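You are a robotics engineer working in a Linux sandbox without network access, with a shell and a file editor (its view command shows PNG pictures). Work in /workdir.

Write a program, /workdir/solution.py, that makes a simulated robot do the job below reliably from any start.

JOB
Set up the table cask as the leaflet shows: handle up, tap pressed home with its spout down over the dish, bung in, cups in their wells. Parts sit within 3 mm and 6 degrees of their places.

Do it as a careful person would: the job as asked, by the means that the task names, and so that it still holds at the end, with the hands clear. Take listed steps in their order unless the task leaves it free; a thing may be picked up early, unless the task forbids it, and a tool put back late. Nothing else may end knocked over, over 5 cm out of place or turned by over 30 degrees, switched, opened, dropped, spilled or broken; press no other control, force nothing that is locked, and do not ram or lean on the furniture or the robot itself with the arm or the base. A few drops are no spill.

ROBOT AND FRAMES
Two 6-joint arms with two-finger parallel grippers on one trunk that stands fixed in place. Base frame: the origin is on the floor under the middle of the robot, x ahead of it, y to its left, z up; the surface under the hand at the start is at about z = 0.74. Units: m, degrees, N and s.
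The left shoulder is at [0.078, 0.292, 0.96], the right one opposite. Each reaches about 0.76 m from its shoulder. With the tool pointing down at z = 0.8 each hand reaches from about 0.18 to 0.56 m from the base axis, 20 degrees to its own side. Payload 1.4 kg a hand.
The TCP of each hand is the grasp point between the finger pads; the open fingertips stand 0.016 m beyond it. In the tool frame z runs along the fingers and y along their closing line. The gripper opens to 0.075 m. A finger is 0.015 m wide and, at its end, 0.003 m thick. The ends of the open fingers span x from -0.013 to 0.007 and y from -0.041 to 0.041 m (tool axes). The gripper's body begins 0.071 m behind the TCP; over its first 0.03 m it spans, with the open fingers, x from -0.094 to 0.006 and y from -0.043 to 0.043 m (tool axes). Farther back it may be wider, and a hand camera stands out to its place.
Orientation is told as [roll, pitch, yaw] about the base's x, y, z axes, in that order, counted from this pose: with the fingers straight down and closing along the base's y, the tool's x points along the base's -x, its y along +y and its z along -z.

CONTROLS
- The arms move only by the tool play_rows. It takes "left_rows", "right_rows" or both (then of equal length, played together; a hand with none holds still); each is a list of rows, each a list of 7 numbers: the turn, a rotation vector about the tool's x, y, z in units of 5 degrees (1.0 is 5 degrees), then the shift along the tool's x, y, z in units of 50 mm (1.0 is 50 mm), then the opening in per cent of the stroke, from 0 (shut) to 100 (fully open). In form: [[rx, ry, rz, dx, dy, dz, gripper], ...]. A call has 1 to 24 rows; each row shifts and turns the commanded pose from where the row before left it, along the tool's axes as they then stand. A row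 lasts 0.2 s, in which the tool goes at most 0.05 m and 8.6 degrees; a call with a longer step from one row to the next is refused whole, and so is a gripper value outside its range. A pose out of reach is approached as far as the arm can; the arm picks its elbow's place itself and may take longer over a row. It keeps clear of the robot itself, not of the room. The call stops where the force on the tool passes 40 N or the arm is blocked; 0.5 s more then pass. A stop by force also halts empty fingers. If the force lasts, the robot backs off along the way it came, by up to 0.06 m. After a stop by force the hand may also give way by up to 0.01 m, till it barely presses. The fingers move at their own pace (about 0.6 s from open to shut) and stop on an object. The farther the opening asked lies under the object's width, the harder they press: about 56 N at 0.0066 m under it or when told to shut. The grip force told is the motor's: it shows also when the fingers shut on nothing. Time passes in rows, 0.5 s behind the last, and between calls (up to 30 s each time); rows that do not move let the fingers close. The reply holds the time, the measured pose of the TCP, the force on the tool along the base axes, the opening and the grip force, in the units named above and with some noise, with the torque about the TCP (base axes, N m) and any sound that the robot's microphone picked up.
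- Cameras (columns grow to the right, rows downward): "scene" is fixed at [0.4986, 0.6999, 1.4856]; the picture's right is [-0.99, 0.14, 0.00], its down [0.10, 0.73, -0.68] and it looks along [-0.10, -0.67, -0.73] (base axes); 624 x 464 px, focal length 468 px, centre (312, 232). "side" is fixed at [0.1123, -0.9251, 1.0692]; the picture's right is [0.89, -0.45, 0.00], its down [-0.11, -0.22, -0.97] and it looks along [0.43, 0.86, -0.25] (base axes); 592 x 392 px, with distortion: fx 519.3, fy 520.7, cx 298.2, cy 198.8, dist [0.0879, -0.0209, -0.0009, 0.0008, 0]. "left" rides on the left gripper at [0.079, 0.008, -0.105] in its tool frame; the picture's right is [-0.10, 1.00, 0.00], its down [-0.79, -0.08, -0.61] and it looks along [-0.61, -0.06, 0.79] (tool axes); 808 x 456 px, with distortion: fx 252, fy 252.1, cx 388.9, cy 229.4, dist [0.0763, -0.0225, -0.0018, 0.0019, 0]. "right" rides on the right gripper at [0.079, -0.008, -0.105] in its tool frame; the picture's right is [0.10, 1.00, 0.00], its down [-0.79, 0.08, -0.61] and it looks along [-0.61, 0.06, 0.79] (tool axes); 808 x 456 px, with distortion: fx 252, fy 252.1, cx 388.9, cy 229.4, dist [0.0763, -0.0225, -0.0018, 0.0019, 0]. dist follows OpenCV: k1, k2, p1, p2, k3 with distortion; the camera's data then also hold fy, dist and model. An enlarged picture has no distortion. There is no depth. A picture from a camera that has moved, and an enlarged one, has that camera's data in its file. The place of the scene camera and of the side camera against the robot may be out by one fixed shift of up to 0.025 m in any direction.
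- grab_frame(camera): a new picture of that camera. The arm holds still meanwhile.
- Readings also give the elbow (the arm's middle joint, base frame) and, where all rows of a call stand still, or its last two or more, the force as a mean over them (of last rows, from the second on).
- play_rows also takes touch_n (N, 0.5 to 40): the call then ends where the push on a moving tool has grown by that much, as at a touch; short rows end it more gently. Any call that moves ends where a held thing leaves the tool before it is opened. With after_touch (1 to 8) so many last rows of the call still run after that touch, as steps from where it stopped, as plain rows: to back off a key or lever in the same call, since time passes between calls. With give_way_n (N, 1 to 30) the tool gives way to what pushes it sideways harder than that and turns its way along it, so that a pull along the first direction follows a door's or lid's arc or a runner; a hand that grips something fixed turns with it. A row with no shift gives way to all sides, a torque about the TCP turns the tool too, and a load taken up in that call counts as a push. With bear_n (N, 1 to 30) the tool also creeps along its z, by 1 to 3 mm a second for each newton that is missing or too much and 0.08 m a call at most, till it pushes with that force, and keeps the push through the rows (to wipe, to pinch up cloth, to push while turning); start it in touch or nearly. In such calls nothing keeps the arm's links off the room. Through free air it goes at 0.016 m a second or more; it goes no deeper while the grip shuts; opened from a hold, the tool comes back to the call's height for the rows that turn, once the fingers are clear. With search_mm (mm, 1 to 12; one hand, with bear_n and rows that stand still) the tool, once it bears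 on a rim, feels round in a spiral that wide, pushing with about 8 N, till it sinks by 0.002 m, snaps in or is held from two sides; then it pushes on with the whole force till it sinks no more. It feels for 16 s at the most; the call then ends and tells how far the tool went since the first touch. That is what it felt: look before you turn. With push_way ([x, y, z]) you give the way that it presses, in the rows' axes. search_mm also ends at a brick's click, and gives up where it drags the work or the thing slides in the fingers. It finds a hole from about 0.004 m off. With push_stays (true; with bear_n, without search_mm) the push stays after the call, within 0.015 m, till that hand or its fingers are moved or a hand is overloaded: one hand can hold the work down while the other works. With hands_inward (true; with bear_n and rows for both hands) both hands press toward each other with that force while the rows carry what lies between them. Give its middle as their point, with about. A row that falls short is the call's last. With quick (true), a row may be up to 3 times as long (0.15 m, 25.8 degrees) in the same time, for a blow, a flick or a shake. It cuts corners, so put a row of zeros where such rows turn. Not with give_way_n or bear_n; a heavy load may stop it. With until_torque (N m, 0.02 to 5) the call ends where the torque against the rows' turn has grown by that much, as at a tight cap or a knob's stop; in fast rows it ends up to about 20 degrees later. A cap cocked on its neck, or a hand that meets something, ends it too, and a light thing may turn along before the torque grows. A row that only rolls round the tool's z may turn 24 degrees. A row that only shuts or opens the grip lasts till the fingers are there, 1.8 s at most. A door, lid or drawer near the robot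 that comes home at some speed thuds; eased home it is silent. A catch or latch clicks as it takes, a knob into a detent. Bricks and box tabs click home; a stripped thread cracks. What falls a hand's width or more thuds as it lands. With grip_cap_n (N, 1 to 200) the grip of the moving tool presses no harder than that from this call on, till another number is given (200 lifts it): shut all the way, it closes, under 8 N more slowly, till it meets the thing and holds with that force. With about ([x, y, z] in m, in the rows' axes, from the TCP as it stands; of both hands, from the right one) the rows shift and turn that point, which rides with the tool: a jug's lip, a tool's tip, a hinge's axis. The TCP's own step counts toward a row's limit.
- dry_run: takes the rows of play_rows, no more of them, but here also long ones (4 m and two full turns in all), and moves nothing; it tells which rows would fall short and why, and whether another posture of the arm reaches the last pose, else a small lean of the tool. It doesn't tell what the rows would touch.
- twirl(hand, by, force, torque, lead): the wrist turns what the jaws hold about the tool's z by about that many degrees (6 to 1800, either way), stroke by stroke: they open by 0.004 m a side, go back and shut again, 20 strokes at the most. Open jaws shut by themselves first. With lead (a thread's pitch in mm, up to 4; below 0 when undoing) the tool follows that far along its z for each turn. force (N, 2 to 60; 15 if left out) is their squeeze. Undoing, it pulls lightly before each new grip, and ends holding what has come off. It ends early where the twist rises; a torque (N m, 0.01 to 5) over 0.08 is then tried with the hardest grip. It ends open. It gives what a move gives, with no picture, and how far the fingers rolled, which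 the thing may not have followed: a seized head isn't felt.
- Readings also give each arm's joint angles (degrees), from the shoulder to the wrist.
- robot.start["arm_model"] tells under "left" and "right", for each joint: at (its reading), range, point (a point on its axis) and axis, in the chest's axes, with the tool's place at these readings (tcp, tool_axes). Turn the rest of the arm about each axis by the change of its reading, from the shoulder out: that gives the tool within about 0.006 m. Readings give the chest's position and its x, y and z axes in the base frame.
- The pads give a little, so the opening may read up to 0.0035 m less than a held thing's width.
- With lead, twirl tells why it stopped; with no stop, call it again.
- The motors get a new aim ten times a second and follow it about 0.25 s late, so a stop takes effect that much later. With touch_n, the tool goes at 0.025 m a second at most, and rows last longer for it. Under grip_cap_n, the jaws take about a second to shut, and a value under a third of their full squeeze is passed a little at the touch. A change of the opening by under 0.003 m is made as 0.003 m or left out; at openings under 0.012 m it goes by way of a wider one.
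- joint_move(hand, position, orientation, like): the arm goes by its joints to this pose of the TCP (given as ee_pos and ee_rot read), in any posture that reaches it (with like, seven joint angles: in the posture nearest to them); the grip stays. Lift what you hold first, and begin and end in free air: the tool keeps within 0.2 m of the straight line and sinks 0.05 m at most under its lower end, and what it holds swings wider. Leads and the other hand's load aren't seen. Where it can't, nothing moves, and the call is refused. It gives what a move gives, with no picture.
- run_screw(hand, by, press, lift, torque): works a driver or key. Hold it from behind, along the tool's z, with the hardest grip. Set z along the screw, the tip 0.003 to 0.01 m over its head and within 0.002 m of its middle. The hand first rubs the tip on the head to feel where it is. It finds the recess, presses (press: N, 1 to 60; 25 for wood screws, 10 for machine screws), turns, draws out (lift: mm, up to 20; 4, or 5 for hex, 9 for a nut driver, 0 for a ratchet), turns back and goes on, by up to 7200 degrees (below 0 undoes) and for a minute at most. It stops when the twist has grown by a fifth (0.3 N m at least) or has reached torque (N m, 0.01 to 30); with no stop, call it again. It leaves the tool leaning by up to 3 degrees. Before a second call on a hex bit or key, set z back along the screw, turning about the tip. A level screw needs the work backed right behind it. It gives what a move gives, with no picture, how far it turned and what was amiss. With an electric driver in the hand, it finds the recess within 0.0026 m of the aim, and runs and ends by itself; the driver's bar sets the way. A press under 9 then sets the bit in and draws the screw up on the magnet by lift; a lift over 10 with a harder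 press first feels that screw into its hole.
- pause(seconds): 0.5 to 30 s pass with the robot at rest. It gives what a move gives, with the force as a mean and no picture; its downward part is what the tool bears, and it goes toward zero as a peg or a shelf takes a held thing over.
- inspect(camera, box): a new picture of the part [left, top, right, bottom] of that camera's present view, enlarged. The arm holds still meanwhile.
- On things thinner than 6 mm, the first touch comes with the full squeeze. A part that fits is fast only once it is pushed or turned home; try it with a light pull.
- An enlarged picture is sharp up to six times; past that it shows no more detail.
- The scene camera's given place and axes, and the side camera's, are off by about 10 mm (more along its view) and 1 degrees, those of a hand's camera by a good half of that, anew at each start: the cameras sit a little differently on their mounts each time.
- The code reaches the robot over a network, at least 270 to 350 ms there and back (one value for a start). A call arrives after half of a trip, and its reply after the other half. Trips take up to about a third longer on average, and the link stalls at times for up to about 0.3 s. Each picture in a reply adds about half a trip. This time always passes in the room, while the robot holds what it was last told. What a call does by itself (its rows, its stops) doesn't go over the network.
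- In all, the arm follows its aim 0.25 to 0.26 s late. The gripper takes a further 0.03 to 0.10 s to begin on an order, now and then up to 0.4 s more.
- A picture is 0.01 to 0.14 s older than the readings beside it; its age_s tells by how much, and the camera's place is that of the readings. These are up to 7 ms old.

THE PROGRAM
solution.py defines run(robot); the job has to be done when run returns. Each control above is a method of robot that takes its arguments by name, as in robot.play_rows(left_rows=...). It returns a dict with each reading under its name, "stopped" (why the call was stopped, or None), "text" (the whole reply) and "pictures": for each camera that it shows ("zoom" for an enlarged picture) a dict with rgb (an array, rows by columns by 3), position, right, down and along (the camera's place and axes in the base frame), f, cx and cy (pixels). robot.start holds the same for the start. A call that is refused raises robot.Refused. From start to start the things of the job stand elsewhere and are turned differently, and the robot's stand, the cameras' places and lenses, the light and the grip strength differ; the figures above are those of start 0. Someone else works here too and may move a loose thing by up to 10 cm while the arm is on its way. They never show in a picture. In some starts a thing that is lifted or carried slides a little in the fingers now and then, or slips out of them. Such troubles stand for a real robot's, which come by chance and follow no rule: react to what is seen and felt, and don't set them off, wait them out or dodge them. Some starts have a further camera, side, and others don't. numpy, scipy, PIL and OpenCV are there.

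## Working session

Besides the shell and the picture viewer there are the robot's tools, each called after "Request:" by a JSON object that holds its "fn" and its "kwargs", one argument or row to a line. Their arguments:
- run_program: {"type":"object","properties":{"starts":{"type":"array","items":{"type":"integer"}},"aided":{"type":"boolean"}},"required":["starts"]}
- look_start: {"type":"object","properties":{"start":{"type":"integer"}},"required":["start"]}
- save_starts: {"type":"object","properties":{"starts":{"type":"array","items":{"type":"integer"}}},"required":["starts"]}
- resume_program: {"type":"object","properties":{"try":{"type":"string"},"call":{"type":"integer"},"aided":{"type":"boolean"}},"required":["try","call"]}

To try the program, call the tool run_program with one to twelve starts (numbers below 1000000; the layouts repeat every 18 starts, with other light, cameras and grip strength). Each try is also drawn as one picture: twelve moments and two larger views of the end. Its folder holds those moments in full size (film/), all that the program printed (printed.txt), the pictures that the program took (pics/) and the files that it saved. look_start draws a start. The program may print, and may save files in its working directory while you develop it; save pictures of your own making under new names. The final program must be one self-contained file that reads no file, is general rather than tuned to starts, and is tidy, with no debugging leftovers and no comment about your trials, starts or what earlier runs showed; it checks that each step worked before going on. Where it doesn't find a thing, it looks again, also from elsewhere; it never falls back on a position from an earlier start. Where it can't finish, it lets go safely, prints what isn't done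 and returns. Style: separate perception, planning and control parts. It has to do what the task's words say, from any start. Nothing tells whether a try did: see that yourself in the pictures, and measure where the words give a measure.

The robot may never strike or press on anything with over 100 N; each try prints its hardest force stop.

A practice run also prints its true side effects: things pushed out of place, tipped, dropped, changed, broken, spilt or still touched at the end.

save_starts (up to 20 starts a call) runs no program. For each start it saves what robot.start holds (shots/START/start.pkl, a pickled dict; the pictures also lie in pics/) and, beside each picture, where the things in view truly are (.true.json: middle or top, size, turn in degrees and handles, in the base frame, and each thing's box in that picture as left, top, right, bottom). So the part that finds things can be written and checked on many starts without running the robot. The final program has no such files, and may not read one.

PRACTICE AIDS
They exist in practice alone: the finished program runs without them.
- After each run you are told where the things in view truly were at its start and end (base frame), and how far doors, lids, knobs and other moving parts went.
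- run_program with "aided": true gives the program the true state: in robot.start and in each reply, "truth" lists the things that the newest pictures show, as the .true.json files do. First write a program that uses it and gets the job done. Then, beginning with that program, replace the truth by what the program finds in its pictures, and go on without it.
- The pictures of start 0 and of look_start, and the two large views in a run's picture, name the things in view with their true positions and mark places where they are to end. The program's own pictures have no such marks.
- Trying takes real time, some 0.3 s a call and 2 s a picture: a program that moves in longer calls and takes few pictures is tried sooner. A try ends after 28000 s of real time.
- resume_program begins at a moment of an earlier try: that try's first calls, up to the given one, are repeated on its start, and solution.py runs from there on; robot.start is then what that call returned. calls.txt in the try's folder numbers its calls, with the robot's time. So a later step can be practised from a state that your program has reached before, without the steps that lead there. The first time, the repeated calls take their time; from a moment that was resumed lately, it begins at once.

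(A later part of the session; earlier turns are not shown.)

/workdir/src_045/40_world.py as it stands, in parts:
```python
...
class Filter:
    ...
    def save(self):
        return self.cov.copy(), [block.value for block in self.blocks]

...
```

```bash
cd /workdir && md5sum solution.py && ls runs | grep ^046 && ls runs/046_start118 && head -30 runs/046_start118/calls.txt && cat runs/046_start118/printed.txt | head
```

```text
d131d05841eb8a075cc21ff102461bda  solution.py
046_start118
046_start119
046_start120
046_start121
046_start122
046_start123
046_start124
046_start125
046_start126
046_start127
046_start128
046_start129
calls.txt
film
film.png
pics
printed.txt
solution.py
1 0.2 s inspect
2 1.8 s joint_move
3 2.1 s inspect
4 3.5 s joint_move
5 3.9 s inspect
6 4.5 s inspect
7 5.0 s inspect
8 5.6 s inspect
9 7.1 s inspect
10 9.1 s inspect
11 11.2 s inspect
12 14.9 s inspect
13 16.0 s inspect
14 16.5 s inspect
15 17.1 s inspect
16 19.1 s inspect
17 20.2 s inspect
18 20.8 s inspect
19 21.3 s inspect
20 23.7 s inspect
21 26.0 s inspect
22 26.5 s inspect
23 27.1 s inspect
24 29.1 s inspect
25 31.3 s inspect
26 31.9 s inspect
27 32.5 s inspect
28 34.3 s inspect
29 36.5 s inspect
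30 37.0 s inspect
The cask is set up.
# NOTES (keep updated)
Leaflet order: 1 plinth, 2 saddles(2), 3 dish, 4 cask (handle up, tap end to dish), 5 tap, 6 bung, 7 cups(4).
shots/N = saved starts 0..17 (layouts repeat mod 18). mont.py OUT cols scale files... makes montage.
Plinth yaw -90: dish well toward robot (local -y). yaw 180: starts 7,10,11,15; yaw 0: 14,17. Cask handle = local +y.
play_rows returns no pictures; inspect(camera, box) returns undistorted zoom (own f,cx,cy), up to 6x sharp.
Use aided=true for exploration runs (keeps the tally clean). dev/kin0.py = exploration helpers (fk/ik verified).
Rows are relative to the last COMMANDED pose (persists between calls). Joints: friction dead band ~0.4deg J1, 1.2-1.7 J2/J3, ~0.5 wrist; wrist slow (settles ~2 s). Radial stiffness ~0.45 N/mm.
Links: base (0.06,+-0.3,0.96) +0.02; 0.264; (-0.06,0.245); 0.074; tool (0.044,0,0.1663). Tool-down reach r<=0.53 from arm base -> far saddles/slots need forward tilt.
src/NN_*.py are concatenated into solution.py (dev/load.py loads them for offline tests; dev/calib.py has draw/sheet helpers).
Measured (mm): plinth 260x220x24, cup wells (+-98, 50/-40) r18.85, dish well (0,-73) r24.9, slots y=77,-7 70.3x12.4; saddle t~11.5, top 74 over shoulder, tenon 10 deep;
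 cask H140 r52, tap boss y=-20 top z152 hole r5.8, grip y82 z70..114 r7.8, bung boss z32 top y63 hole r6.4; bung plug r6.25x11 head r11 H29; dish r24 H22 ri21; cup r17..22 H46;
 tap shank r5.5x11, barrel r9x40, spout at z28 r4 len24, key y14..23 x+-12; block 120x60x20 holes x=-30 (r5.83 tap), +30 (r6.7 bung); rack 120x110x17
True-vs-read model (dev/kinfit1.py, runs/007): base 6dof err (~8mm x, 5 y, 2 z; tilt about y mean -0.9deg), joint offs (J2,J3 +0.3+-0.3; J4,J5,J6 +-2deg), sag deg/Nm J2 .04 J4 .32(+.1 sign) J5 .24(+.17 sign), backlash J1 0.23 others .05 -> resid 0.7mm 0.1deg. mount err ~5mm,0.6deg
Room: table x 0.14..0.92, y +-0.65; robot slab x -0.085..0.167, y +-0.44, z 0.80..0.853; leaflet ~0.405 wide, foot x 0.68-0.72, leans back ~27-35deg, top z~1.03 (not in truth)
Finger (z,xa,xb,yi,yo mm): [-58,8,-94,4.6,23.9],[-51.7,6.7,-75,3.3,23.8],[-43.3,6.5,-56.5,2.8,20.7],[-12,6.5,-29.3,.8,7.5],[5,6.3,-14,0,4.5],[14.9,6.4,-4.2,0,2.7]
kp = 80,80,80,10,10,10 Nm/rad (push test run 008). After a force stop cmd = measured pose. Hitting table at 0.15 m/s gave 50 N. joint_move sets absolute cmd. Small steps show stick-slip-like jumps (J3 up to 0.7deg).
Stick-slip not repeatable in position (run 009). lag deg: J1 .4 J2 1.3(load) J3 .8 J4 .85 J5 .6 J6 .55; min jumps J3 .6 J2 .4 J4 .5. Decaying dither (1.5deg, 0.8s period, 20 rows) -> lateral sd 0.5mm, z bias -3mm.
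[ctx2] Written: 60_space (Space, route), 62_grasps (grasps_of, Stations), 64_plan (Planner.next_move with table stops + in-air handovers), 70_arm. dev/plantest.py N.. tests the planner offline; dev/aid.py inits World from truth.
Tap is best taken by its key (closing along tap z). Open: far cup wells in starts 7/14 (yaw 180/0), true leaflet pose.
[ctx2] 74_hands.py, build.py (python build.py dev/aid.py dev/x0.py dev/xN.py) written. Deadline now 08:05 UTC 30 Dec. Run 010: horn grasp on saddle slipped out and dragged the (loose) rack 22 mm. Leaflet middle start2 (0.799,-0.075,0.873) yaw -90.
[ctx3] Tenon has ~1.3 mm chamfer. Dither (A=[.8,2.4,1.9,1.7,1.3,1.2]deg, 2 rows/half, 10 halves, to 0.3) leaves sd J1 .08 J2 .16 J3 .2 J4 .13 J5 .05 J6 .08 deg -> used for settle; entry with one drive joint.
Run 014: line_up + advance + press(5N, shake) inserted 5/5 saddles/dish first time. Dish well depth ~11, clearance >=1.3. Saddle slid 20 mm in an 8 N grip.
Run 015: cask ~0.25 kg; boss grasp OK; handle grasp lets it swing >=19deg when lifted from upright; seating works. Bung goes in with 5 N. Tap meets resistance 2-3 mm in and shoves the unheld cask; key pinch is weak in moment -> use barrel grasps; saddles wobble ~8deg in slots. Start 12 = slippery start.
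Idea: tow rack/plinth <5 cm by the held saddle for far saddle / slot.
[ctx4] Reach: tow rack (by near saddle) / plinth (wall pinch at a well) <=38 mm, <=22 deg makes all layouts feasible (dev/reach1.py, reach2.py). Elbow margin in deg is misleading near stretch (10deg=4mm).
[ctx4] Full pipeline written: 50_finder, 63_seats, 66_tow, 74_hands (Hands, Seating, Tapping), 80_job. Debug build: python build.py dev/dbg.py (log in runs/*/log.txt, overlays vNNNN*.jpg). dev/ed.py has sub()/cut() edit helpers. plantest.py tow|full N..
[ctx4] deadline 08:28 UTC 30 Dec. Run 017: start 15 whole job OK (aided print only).
```

View /workdir/runs/046_start122/film.png

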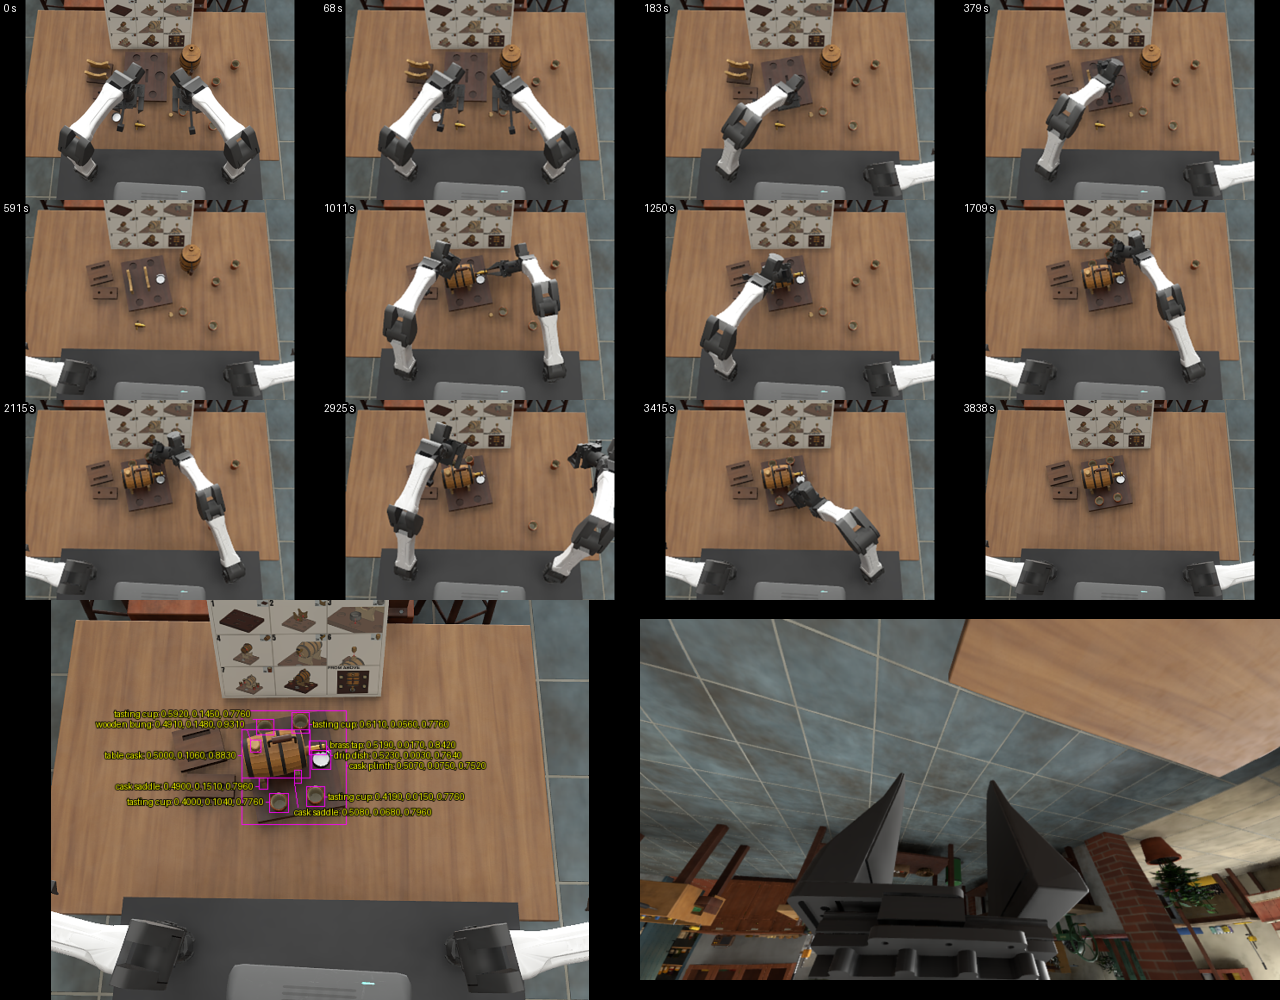

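View /workdir/runs/046_start128/film.png

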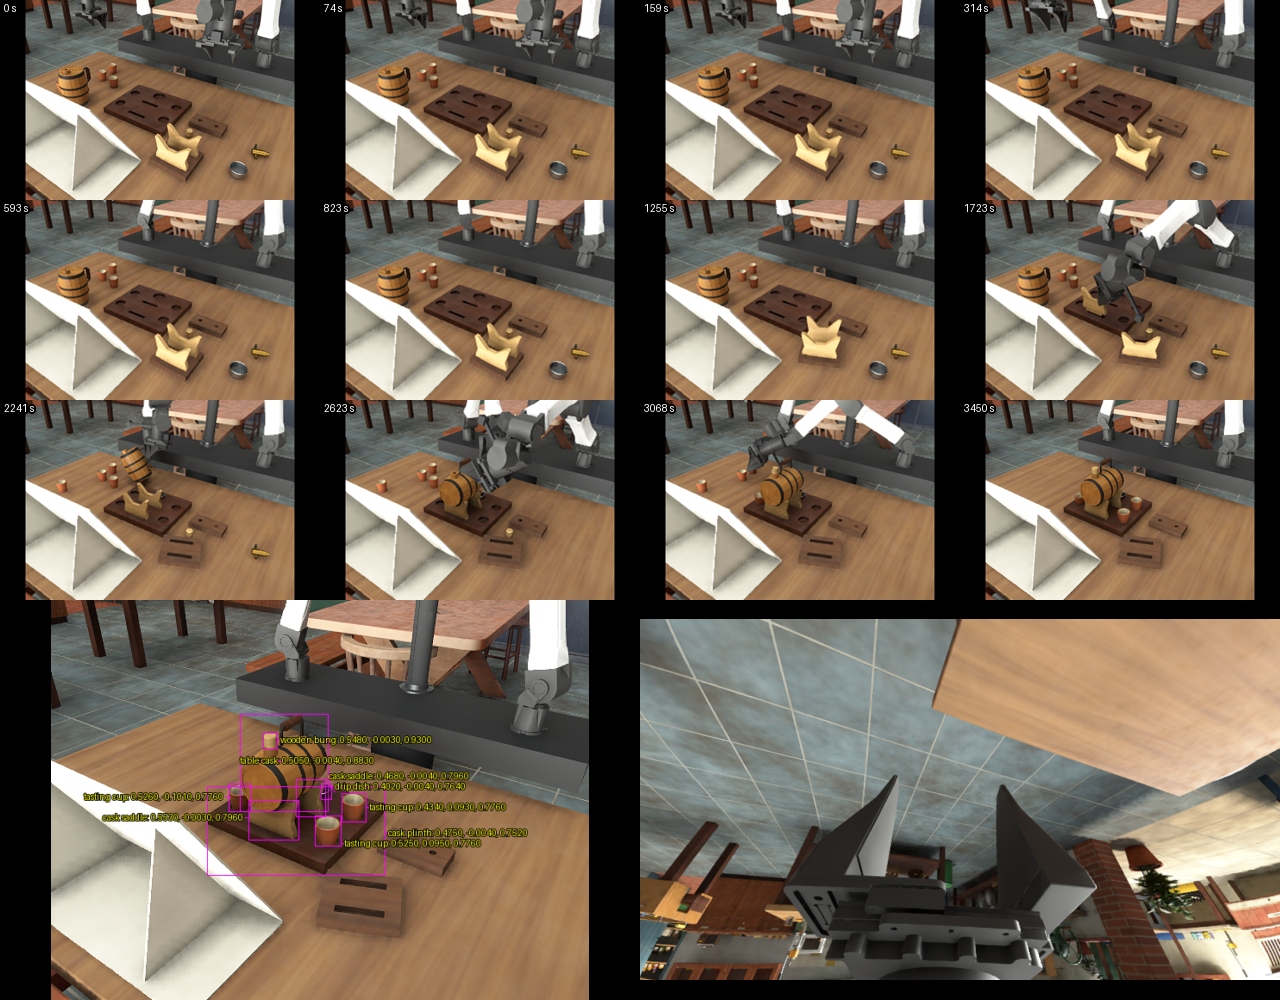

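```bash
cd /workdir
cat > /tmp/m.py <<'E'
import numpy as np
# start: plinth0(x,y,yaw), plinth1, saddles, cask, bung, dish, cups, tap
D={
118:((.528,.112,-175),(.495,.108,166),[(.475,.032,.796,-14),(.497,.115,.796,-14)],(.488,.079,.883,165),(.476,.037,.93),(.512,.179,.764),[(.387,.083),(.6,.123),(.578,.035),(.409,.171)],(.511,.167,.843,165)),
119:((.451,.183,-180),(.455,.184,169),[(.456,.191,.796,169),(.441,.107,.796,169)],(.45,.154,.883,170),(.441,.111,.93),(.47,.255,.764),[(.56,.205),(.542,.117),(.349,.153),(.366,.242)],(.466,.243,.842,170)),
120:((.517,.091,-97),(.505,.085,-87),[(.583,.089,.796,93),(.498,.084,.796,93)],(.535,.087,.883,-87),(.579,.089,.93),(.433,.08,.764),[(.549,.187),(.459,.181),(.56,-.01),(.47,-.015)],(.445,.081,.843,-87)),
121:((.503,.014,-94),(.491,.009,-103),[(.566,-.009,.796,77),(.484,.011,.796,-103)],(.519,.002,.883,-103),(.562,-.008,.93),(.419,.025,.764),[(.474,.114),(.516,-.098),(.428,-.078),(.561,.094)],(.43,.023,.843,-103)),
122:((.541,.08,-1),(.507,.075,12),[(.49,.151,.796,12),(.508,.068,.796,12)],(.5,.106,.883,12),(.491,.148,.931),(.523,.003,.764),[(.611,.056),(.419,.015),(.4,.104),(.592,.145)],(.519,.017,.842,12)),
123:((.424,-.024,179),(.424,-.024,179),[(.424,-.016,.796,-1),(.424,-.101,.796,-1)],(.424,-.052,.883,180),(.424,-.096,.93),(.424,.049,.764),[(.521,-.075),(.522,.016),(.327,.017),(.326,-.072)],(.424,.039,.844,180)),
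124:((.451,.114,-94),(.451,.114,-94),[(.529,.108,.796,86),(.444,.114,.796,86)],(.481,.112,.883,-94),(.524,.109,.93),(.378,.12,.764),[(.404,.02),(.493,.012),(.508,.208),(.419,.214)],(.39,.118,.843,-94)),
125:((.477,.048,-7),(.441,.044,12),[(.425,.12,.796,-168),(.443,.037,.796,-168)],(.435,.073,.883,13),(.426,.116,.93),(.457,-.026,.764),[(.526,.115),(.354,-.016),(.545,.026),(.335,.072)],(.455,-.015,.843,13)),
126:((.5,-.04,-90),(.501,-.033,-106),[(.575,-.055,.796,74),(.494,-.031,.796,-106)],(.528,-.041,.883,-107),(.571,-.054,.93),(.431,-.013,.764),[(.576,.047),(.489,.072),(.52,-.142),(.435,-.116)],(.442,-.015,.843,-107)),
127:((.506,.059,-88),(.506,.059,-88),[(.583,.062,.796,92),(.498,.059,.796,92)],(.535,.06,.883,-88),(.579,.061,.93),(.433,.056,.764),[(.468,-.041),(.462,.156),(.552,.158),(.559,-.038)],(.445,.057,.843,-88)),
128:((.475,-.004,-89),(.475,-.004,-89),[(.553,-.003,.796,-89),(.468,-.004,.796,-89)],(.505,-.004,.883,-89),(.548,-.003,.93),(.402,-.004,.764),[(.437,-.103),(.434,.093),(.525,.095),(.526,-.101)],(.414,-.005,.843,-89)),
129:((.556,-.056,-87),(.546,-.057,-97),[(.623,-.067,.796,83),(.539,-.056,.796,-97)],(.575,-.06,.883,-98),(.619,-.067,.93),(.473,-.048,.764),[(.607,.034),(.582,-.161),(.518,.046),(.493,-.149)],(.485,-.048,.843,-98)),
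}
def loc(p,o):
    a=np.radians(o[2]);d=np.array(p[:2])-o[:2]
    return 1e3*np.array([np.cos(a)*d[0]+np.sin(a)*d[1],-np.sin(a)*d[0]+np.cos(a)*d[1]])
W=np.array([(98,50),(-98,50),(98,-40),(-98,-40)])
for s,(p0,p1,sad,cask,bung,dish,cups,tap) in D.items():
    p1=np.array(p1)
    mv=1e3*np.hypot(*(p1[:2]-p0[:2]));tn=(p1[2]-p0[2]+180)%360-180
    f=lambda v:'(%5.1f,%6.1f)'%tuple(v)
    print(s,'plinth %2.0fmm %3.0fdeg'%(mv,tn),'sad %.1f'%max(min(np.hypot(*(loc(x,p1)-(0,y))) for y in(77,-7)) for x in sad),
      'cask',f(loc(cask,p1)),'dish %.1f'%np.hypot(*(loc(dish,p1)-(0,-73))),'cups %.1f'%max(np.hypot(*(W-loc(c,p1)).T).min() for c in cups),
      'tap/cask',f(loc(tap,np.array([cask[0],cask[1],cask[3]]))),'z',tap[2],'bung/cask',f(loc(bung,np.array([cask[0],cask[1],cask[3]]))))
E
python /tmp/m.py
echo; cat dev/tapstat.py | head -30
for r in runs/046_start*; do echo "$r: $(awk '{$1="";$2="";$3="";print}' $r/calls.txt | sort | uniq -c | sort -rn | tr -s ' ' | tr '\n' ';' | cut -c1-500)"; done
```

```text
118 plinth 33mm -19deg sad 1.9 cask ( -0.2,  29.8) dish 0.7 cups 0.8 tap/cask (  0.6, -91.0) z 0.843 bung/cask (  0.7,  43.7)
119 plinth  4mm -11deg sad 1.6 cask ( -0.8,  30.4) dish 1.3 cups 1.2 tap/cask ( -0.3, -90.4) z 0.842 bung/cask (  1.4,  43.9)
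120 plinth 13mm  10deg sad 1.1 cask ( -0.4,  30.1) dish 1.5 cups 1.7 tap/cask (  1.3, -90.2) z 0.843 bung/cask (  0.3,  44.0)
121 plinth 13mm  -9deg sad 0.7 cask (  0.5,  28.9) dish 1.0 cups 2.0 tap/cask ( -0.4, -91.4) z 0.843 bung/cask (  0.1,  44.1)
122 plinth 34mm  13deg sad 1.2 cask ( -0.4,  31.8) dish 1.0 cups 0.9 tap/cask (  0.1, -91.0) z 0.842 bung/cask ( -0.1,  43.0)
123 plinth  0mm   0deg sad 1.3 cask ( -0.5,  28.0) dish 1.3 cups 1.8 tap/cask (  0.0, -91.0) z 0.844 bung/cask ( -0.0,  44.0)
124 plinth  0mm   0deg sad 1.3 cask ( -0.1,  30.1) dish 0.9 cups 1.3 tap/cask (  0.4, -91.2) z 0.843 bung/cask ( -0.0,  43.1)
125 plinth 36mm  19deg sad 0.7 cask (  0.2,  29.6) dish 1.6 cups 1.8 tap/cask ( -0.3, -90.2) z 0.843 bung/cask (  0.9,  43.9)
126 plinth  7mm -16deg sad 0.8 cask (  0.2,  28.2) dish 0.2 cups 2.3 tap/cask (  0.3, -89.8) z 0.843 bung/cask ( -0.1,  44.9)
127 plinth  0mm   0deg sad 1.0 cask (  0.0,  29.0) dish 0.5 cups 1.6 tap/cask ( -0.1, -90.0) z 0.843 bung/cask (  0.5,  44.0)
128 plinth  0mm   0deg sad 1.1 cask (  0.5,  30.0) dish 1.3 cups 1.7 tap/cask ( -0.6, -91.0) z 0.843 bung/cask ( -0.2,  43.0)
129 plinth 10mm -10deg sad 0.8 cask ( -0.6,  29.1) dish 0.6 cups 1.8 tap/cask (  0.6, -90.8) z 0.843 bung/cask (  0.8,  44.5)

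import glob,re,sys
out=[]
for f in sorted(sum((glob.glob(f'/workdir/runs/{r}_start*/log.txt') for r in sys.argv[1:]),[])):
    s=int(f.split('start')[1].split('/')[0]); last=''
    for l in open(f):
        if ' helper ' in l: h=re.sub(' +',' ',l.split('helper')[1].strip())
        if 'pushed' in l and 'sad' in l: last=l.split('sad')[1].strip()
        if re.search(r' tap (True|False)',l): out.append((s%18,s,h,l.split(' tap ')[1].strip(),last))
for o in sorted(out): print(*o)
runs/046_start118:  405 inspect; 350 play_rows; 27 pause; 2 joint_move;
runs/046_start119:  668 inspect; 541 play_rows; 54 pause; 5 joint_move;
runs/046_start120:  389 inspect; 309 play_rows; 22 pause; 2 joint_move;
runs/046_start121:  490 inspect; 443 play_rows; 32 pause; 4 joint_move;
runs/046_start122:  745 play_rows; 655 inspect; 40 pause; 5 joint_move;
runs/046_start123:  411 inspect; 352 play_rows; 27 pause; 4 joint_move;
runs/046_start124:  360 inspect; 337 play_rows; 22 pause; 2 joint_move;
runs/046_start125:  359 inspect; 328 play_rows; 25 pause; 2 joint_move;
runs/046_start126:  468 play_rows; 412 inspect; 30 pause; 8 joint_move;
runs/046_start127:  345 play_rows; 338 inspect; 24 pause; 2 joint_move;
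runs/046_start128:  1018 inspect; 587 play_rows; 29 pause; 2 joint_move;
runs/046_start129:  484 inspect; 478 play_rows; 35 pause; 4 joint_move;
```

```bash
cd /workdir && cat mont.py; cat dev/calls_mont.py; ls runs/046_start119/film; ls runs/046_start119/pics | head -5; ls runs/046_start119/pics | wc -l; grep -n "left the" -r runs/046_start*/calls.txt | cut -c1-220
```

```text
import sys
from PIL import Image, ImageDraw
def montage(files, out, cols=3, scale=1.0):
    ims=[Image.open(f).convert('RGB') for f in files]
    ims=[im.resize((int(im.width*scale),int(im.height*scale)),Image.LANCZOS) if scale!=1 else im for im in ims]
    w=max(i.width for i in ims); h=max(i.height for i in ims)
    W=Image.new('RGB',(cols*w,((len(ims)+cols-1)//cols)*h))
    for i,im in enumerate(ims):
        W.paste(im,((i%cols)*w,(i//cols)*h))
        ImageDraw.Draw(W).text(((i%cols)*w+3,(i//cols)*h+3),files[i].split('/')[-1],fill=(255,255,0))
    W.save(out)
if __name__=='__main__':
    montage(sys.argv[4:],sys.argv[1],int(sys.argv[2]),float(sys.argv[3]))
# calls_mont.py RUN cols scale call...  -> pics/m.png
import sys,glob,subprocess
run=sys.argv[1]; base=f'/workdir/runs/{run}'
ins=[int(l.split()[0]) for l in open(base+'/calls.txt') if l.strip().endswith('inspect')]
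z=sorted(glob.glob(base+'/pics/*_zoom.png'),key=lambda p:int(p.split('/')[-1].split('_')[0]))
m=dict(zip(ins,z))
calls=[]
for a in sys.argv[4:]:
    if '-' in a: x,y=map(int,a.split('-')); calls+=[c for c in range(x,y+1) if c in m]
    else: calls.append(int(a))
print([(c,m[c].split('/')[-1]) for c in calls])
subprocess.run(['python','/workdir/mont.py','/workdir/pics/m.png',sys.argv[2],sys.argv[3]]+[m[c] for c in calls])
00_0s.png
01_45s.png
02_126s.png
03_245s.png
04_383s.png
05_640s.png
06_998s.png
07_1228s.png
08_1537s.png
09_1894s.png
10_2332s.png
11_2803s.png
000_left.json
000_left.png
000_right.json
000_right.png
000_scene.json
1344
```

```bash
cd /workdir && python - <<'E'
from PIL import Image, ImageDraw
import glob
for name,starts in (('a',[118,119,120,121]),('b',[123,124,125]),('c',[126,127,129])):
    W=Image.new('RGB',(1280,600*len(starts)))
    for i,s in enumerate(starts):
        im=Image.open(f'runs/046_start{s}/film.png').convert('RGB').crop((0,0,1280,600))
        ImageDraw.Draw(im).text((150,2),str(s),fill=(255,255,0))
        W.paste(im,(0,600*i))
    W.save(f'pics/films_{name}.png')
fs=[sorted(glob.glob(f'runs/046_start{s}/film/*.png'))[-1] for s in range(118,130)]
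print([Image.open(f).size for f in fs])
W=Image.new('RGB',(4*480,3*360))
for i,f in enumerate(fs):
    im=Image.open(f).convert('RGB'); w,h=im.size
    im=im.crop((int(w*.2),int(h*.12),int(w*.8),int(h*.72))).resize((480,360),Image.LANCZOS)
    ImageDraw.Draw(im).text((3,3),str(118+i),fill=(255,255,0))
    W.paste(im,(i%4*480,i//4*360))
W.save('pics/ends.png')
E
```

```text
[(640, 400), (640, 400), (640, 400), (640, 400), (640, 400), (640, 400), (640, 400), (640, 400), (640, 400), (640, 400), (640, 400), (640, 400)]
```

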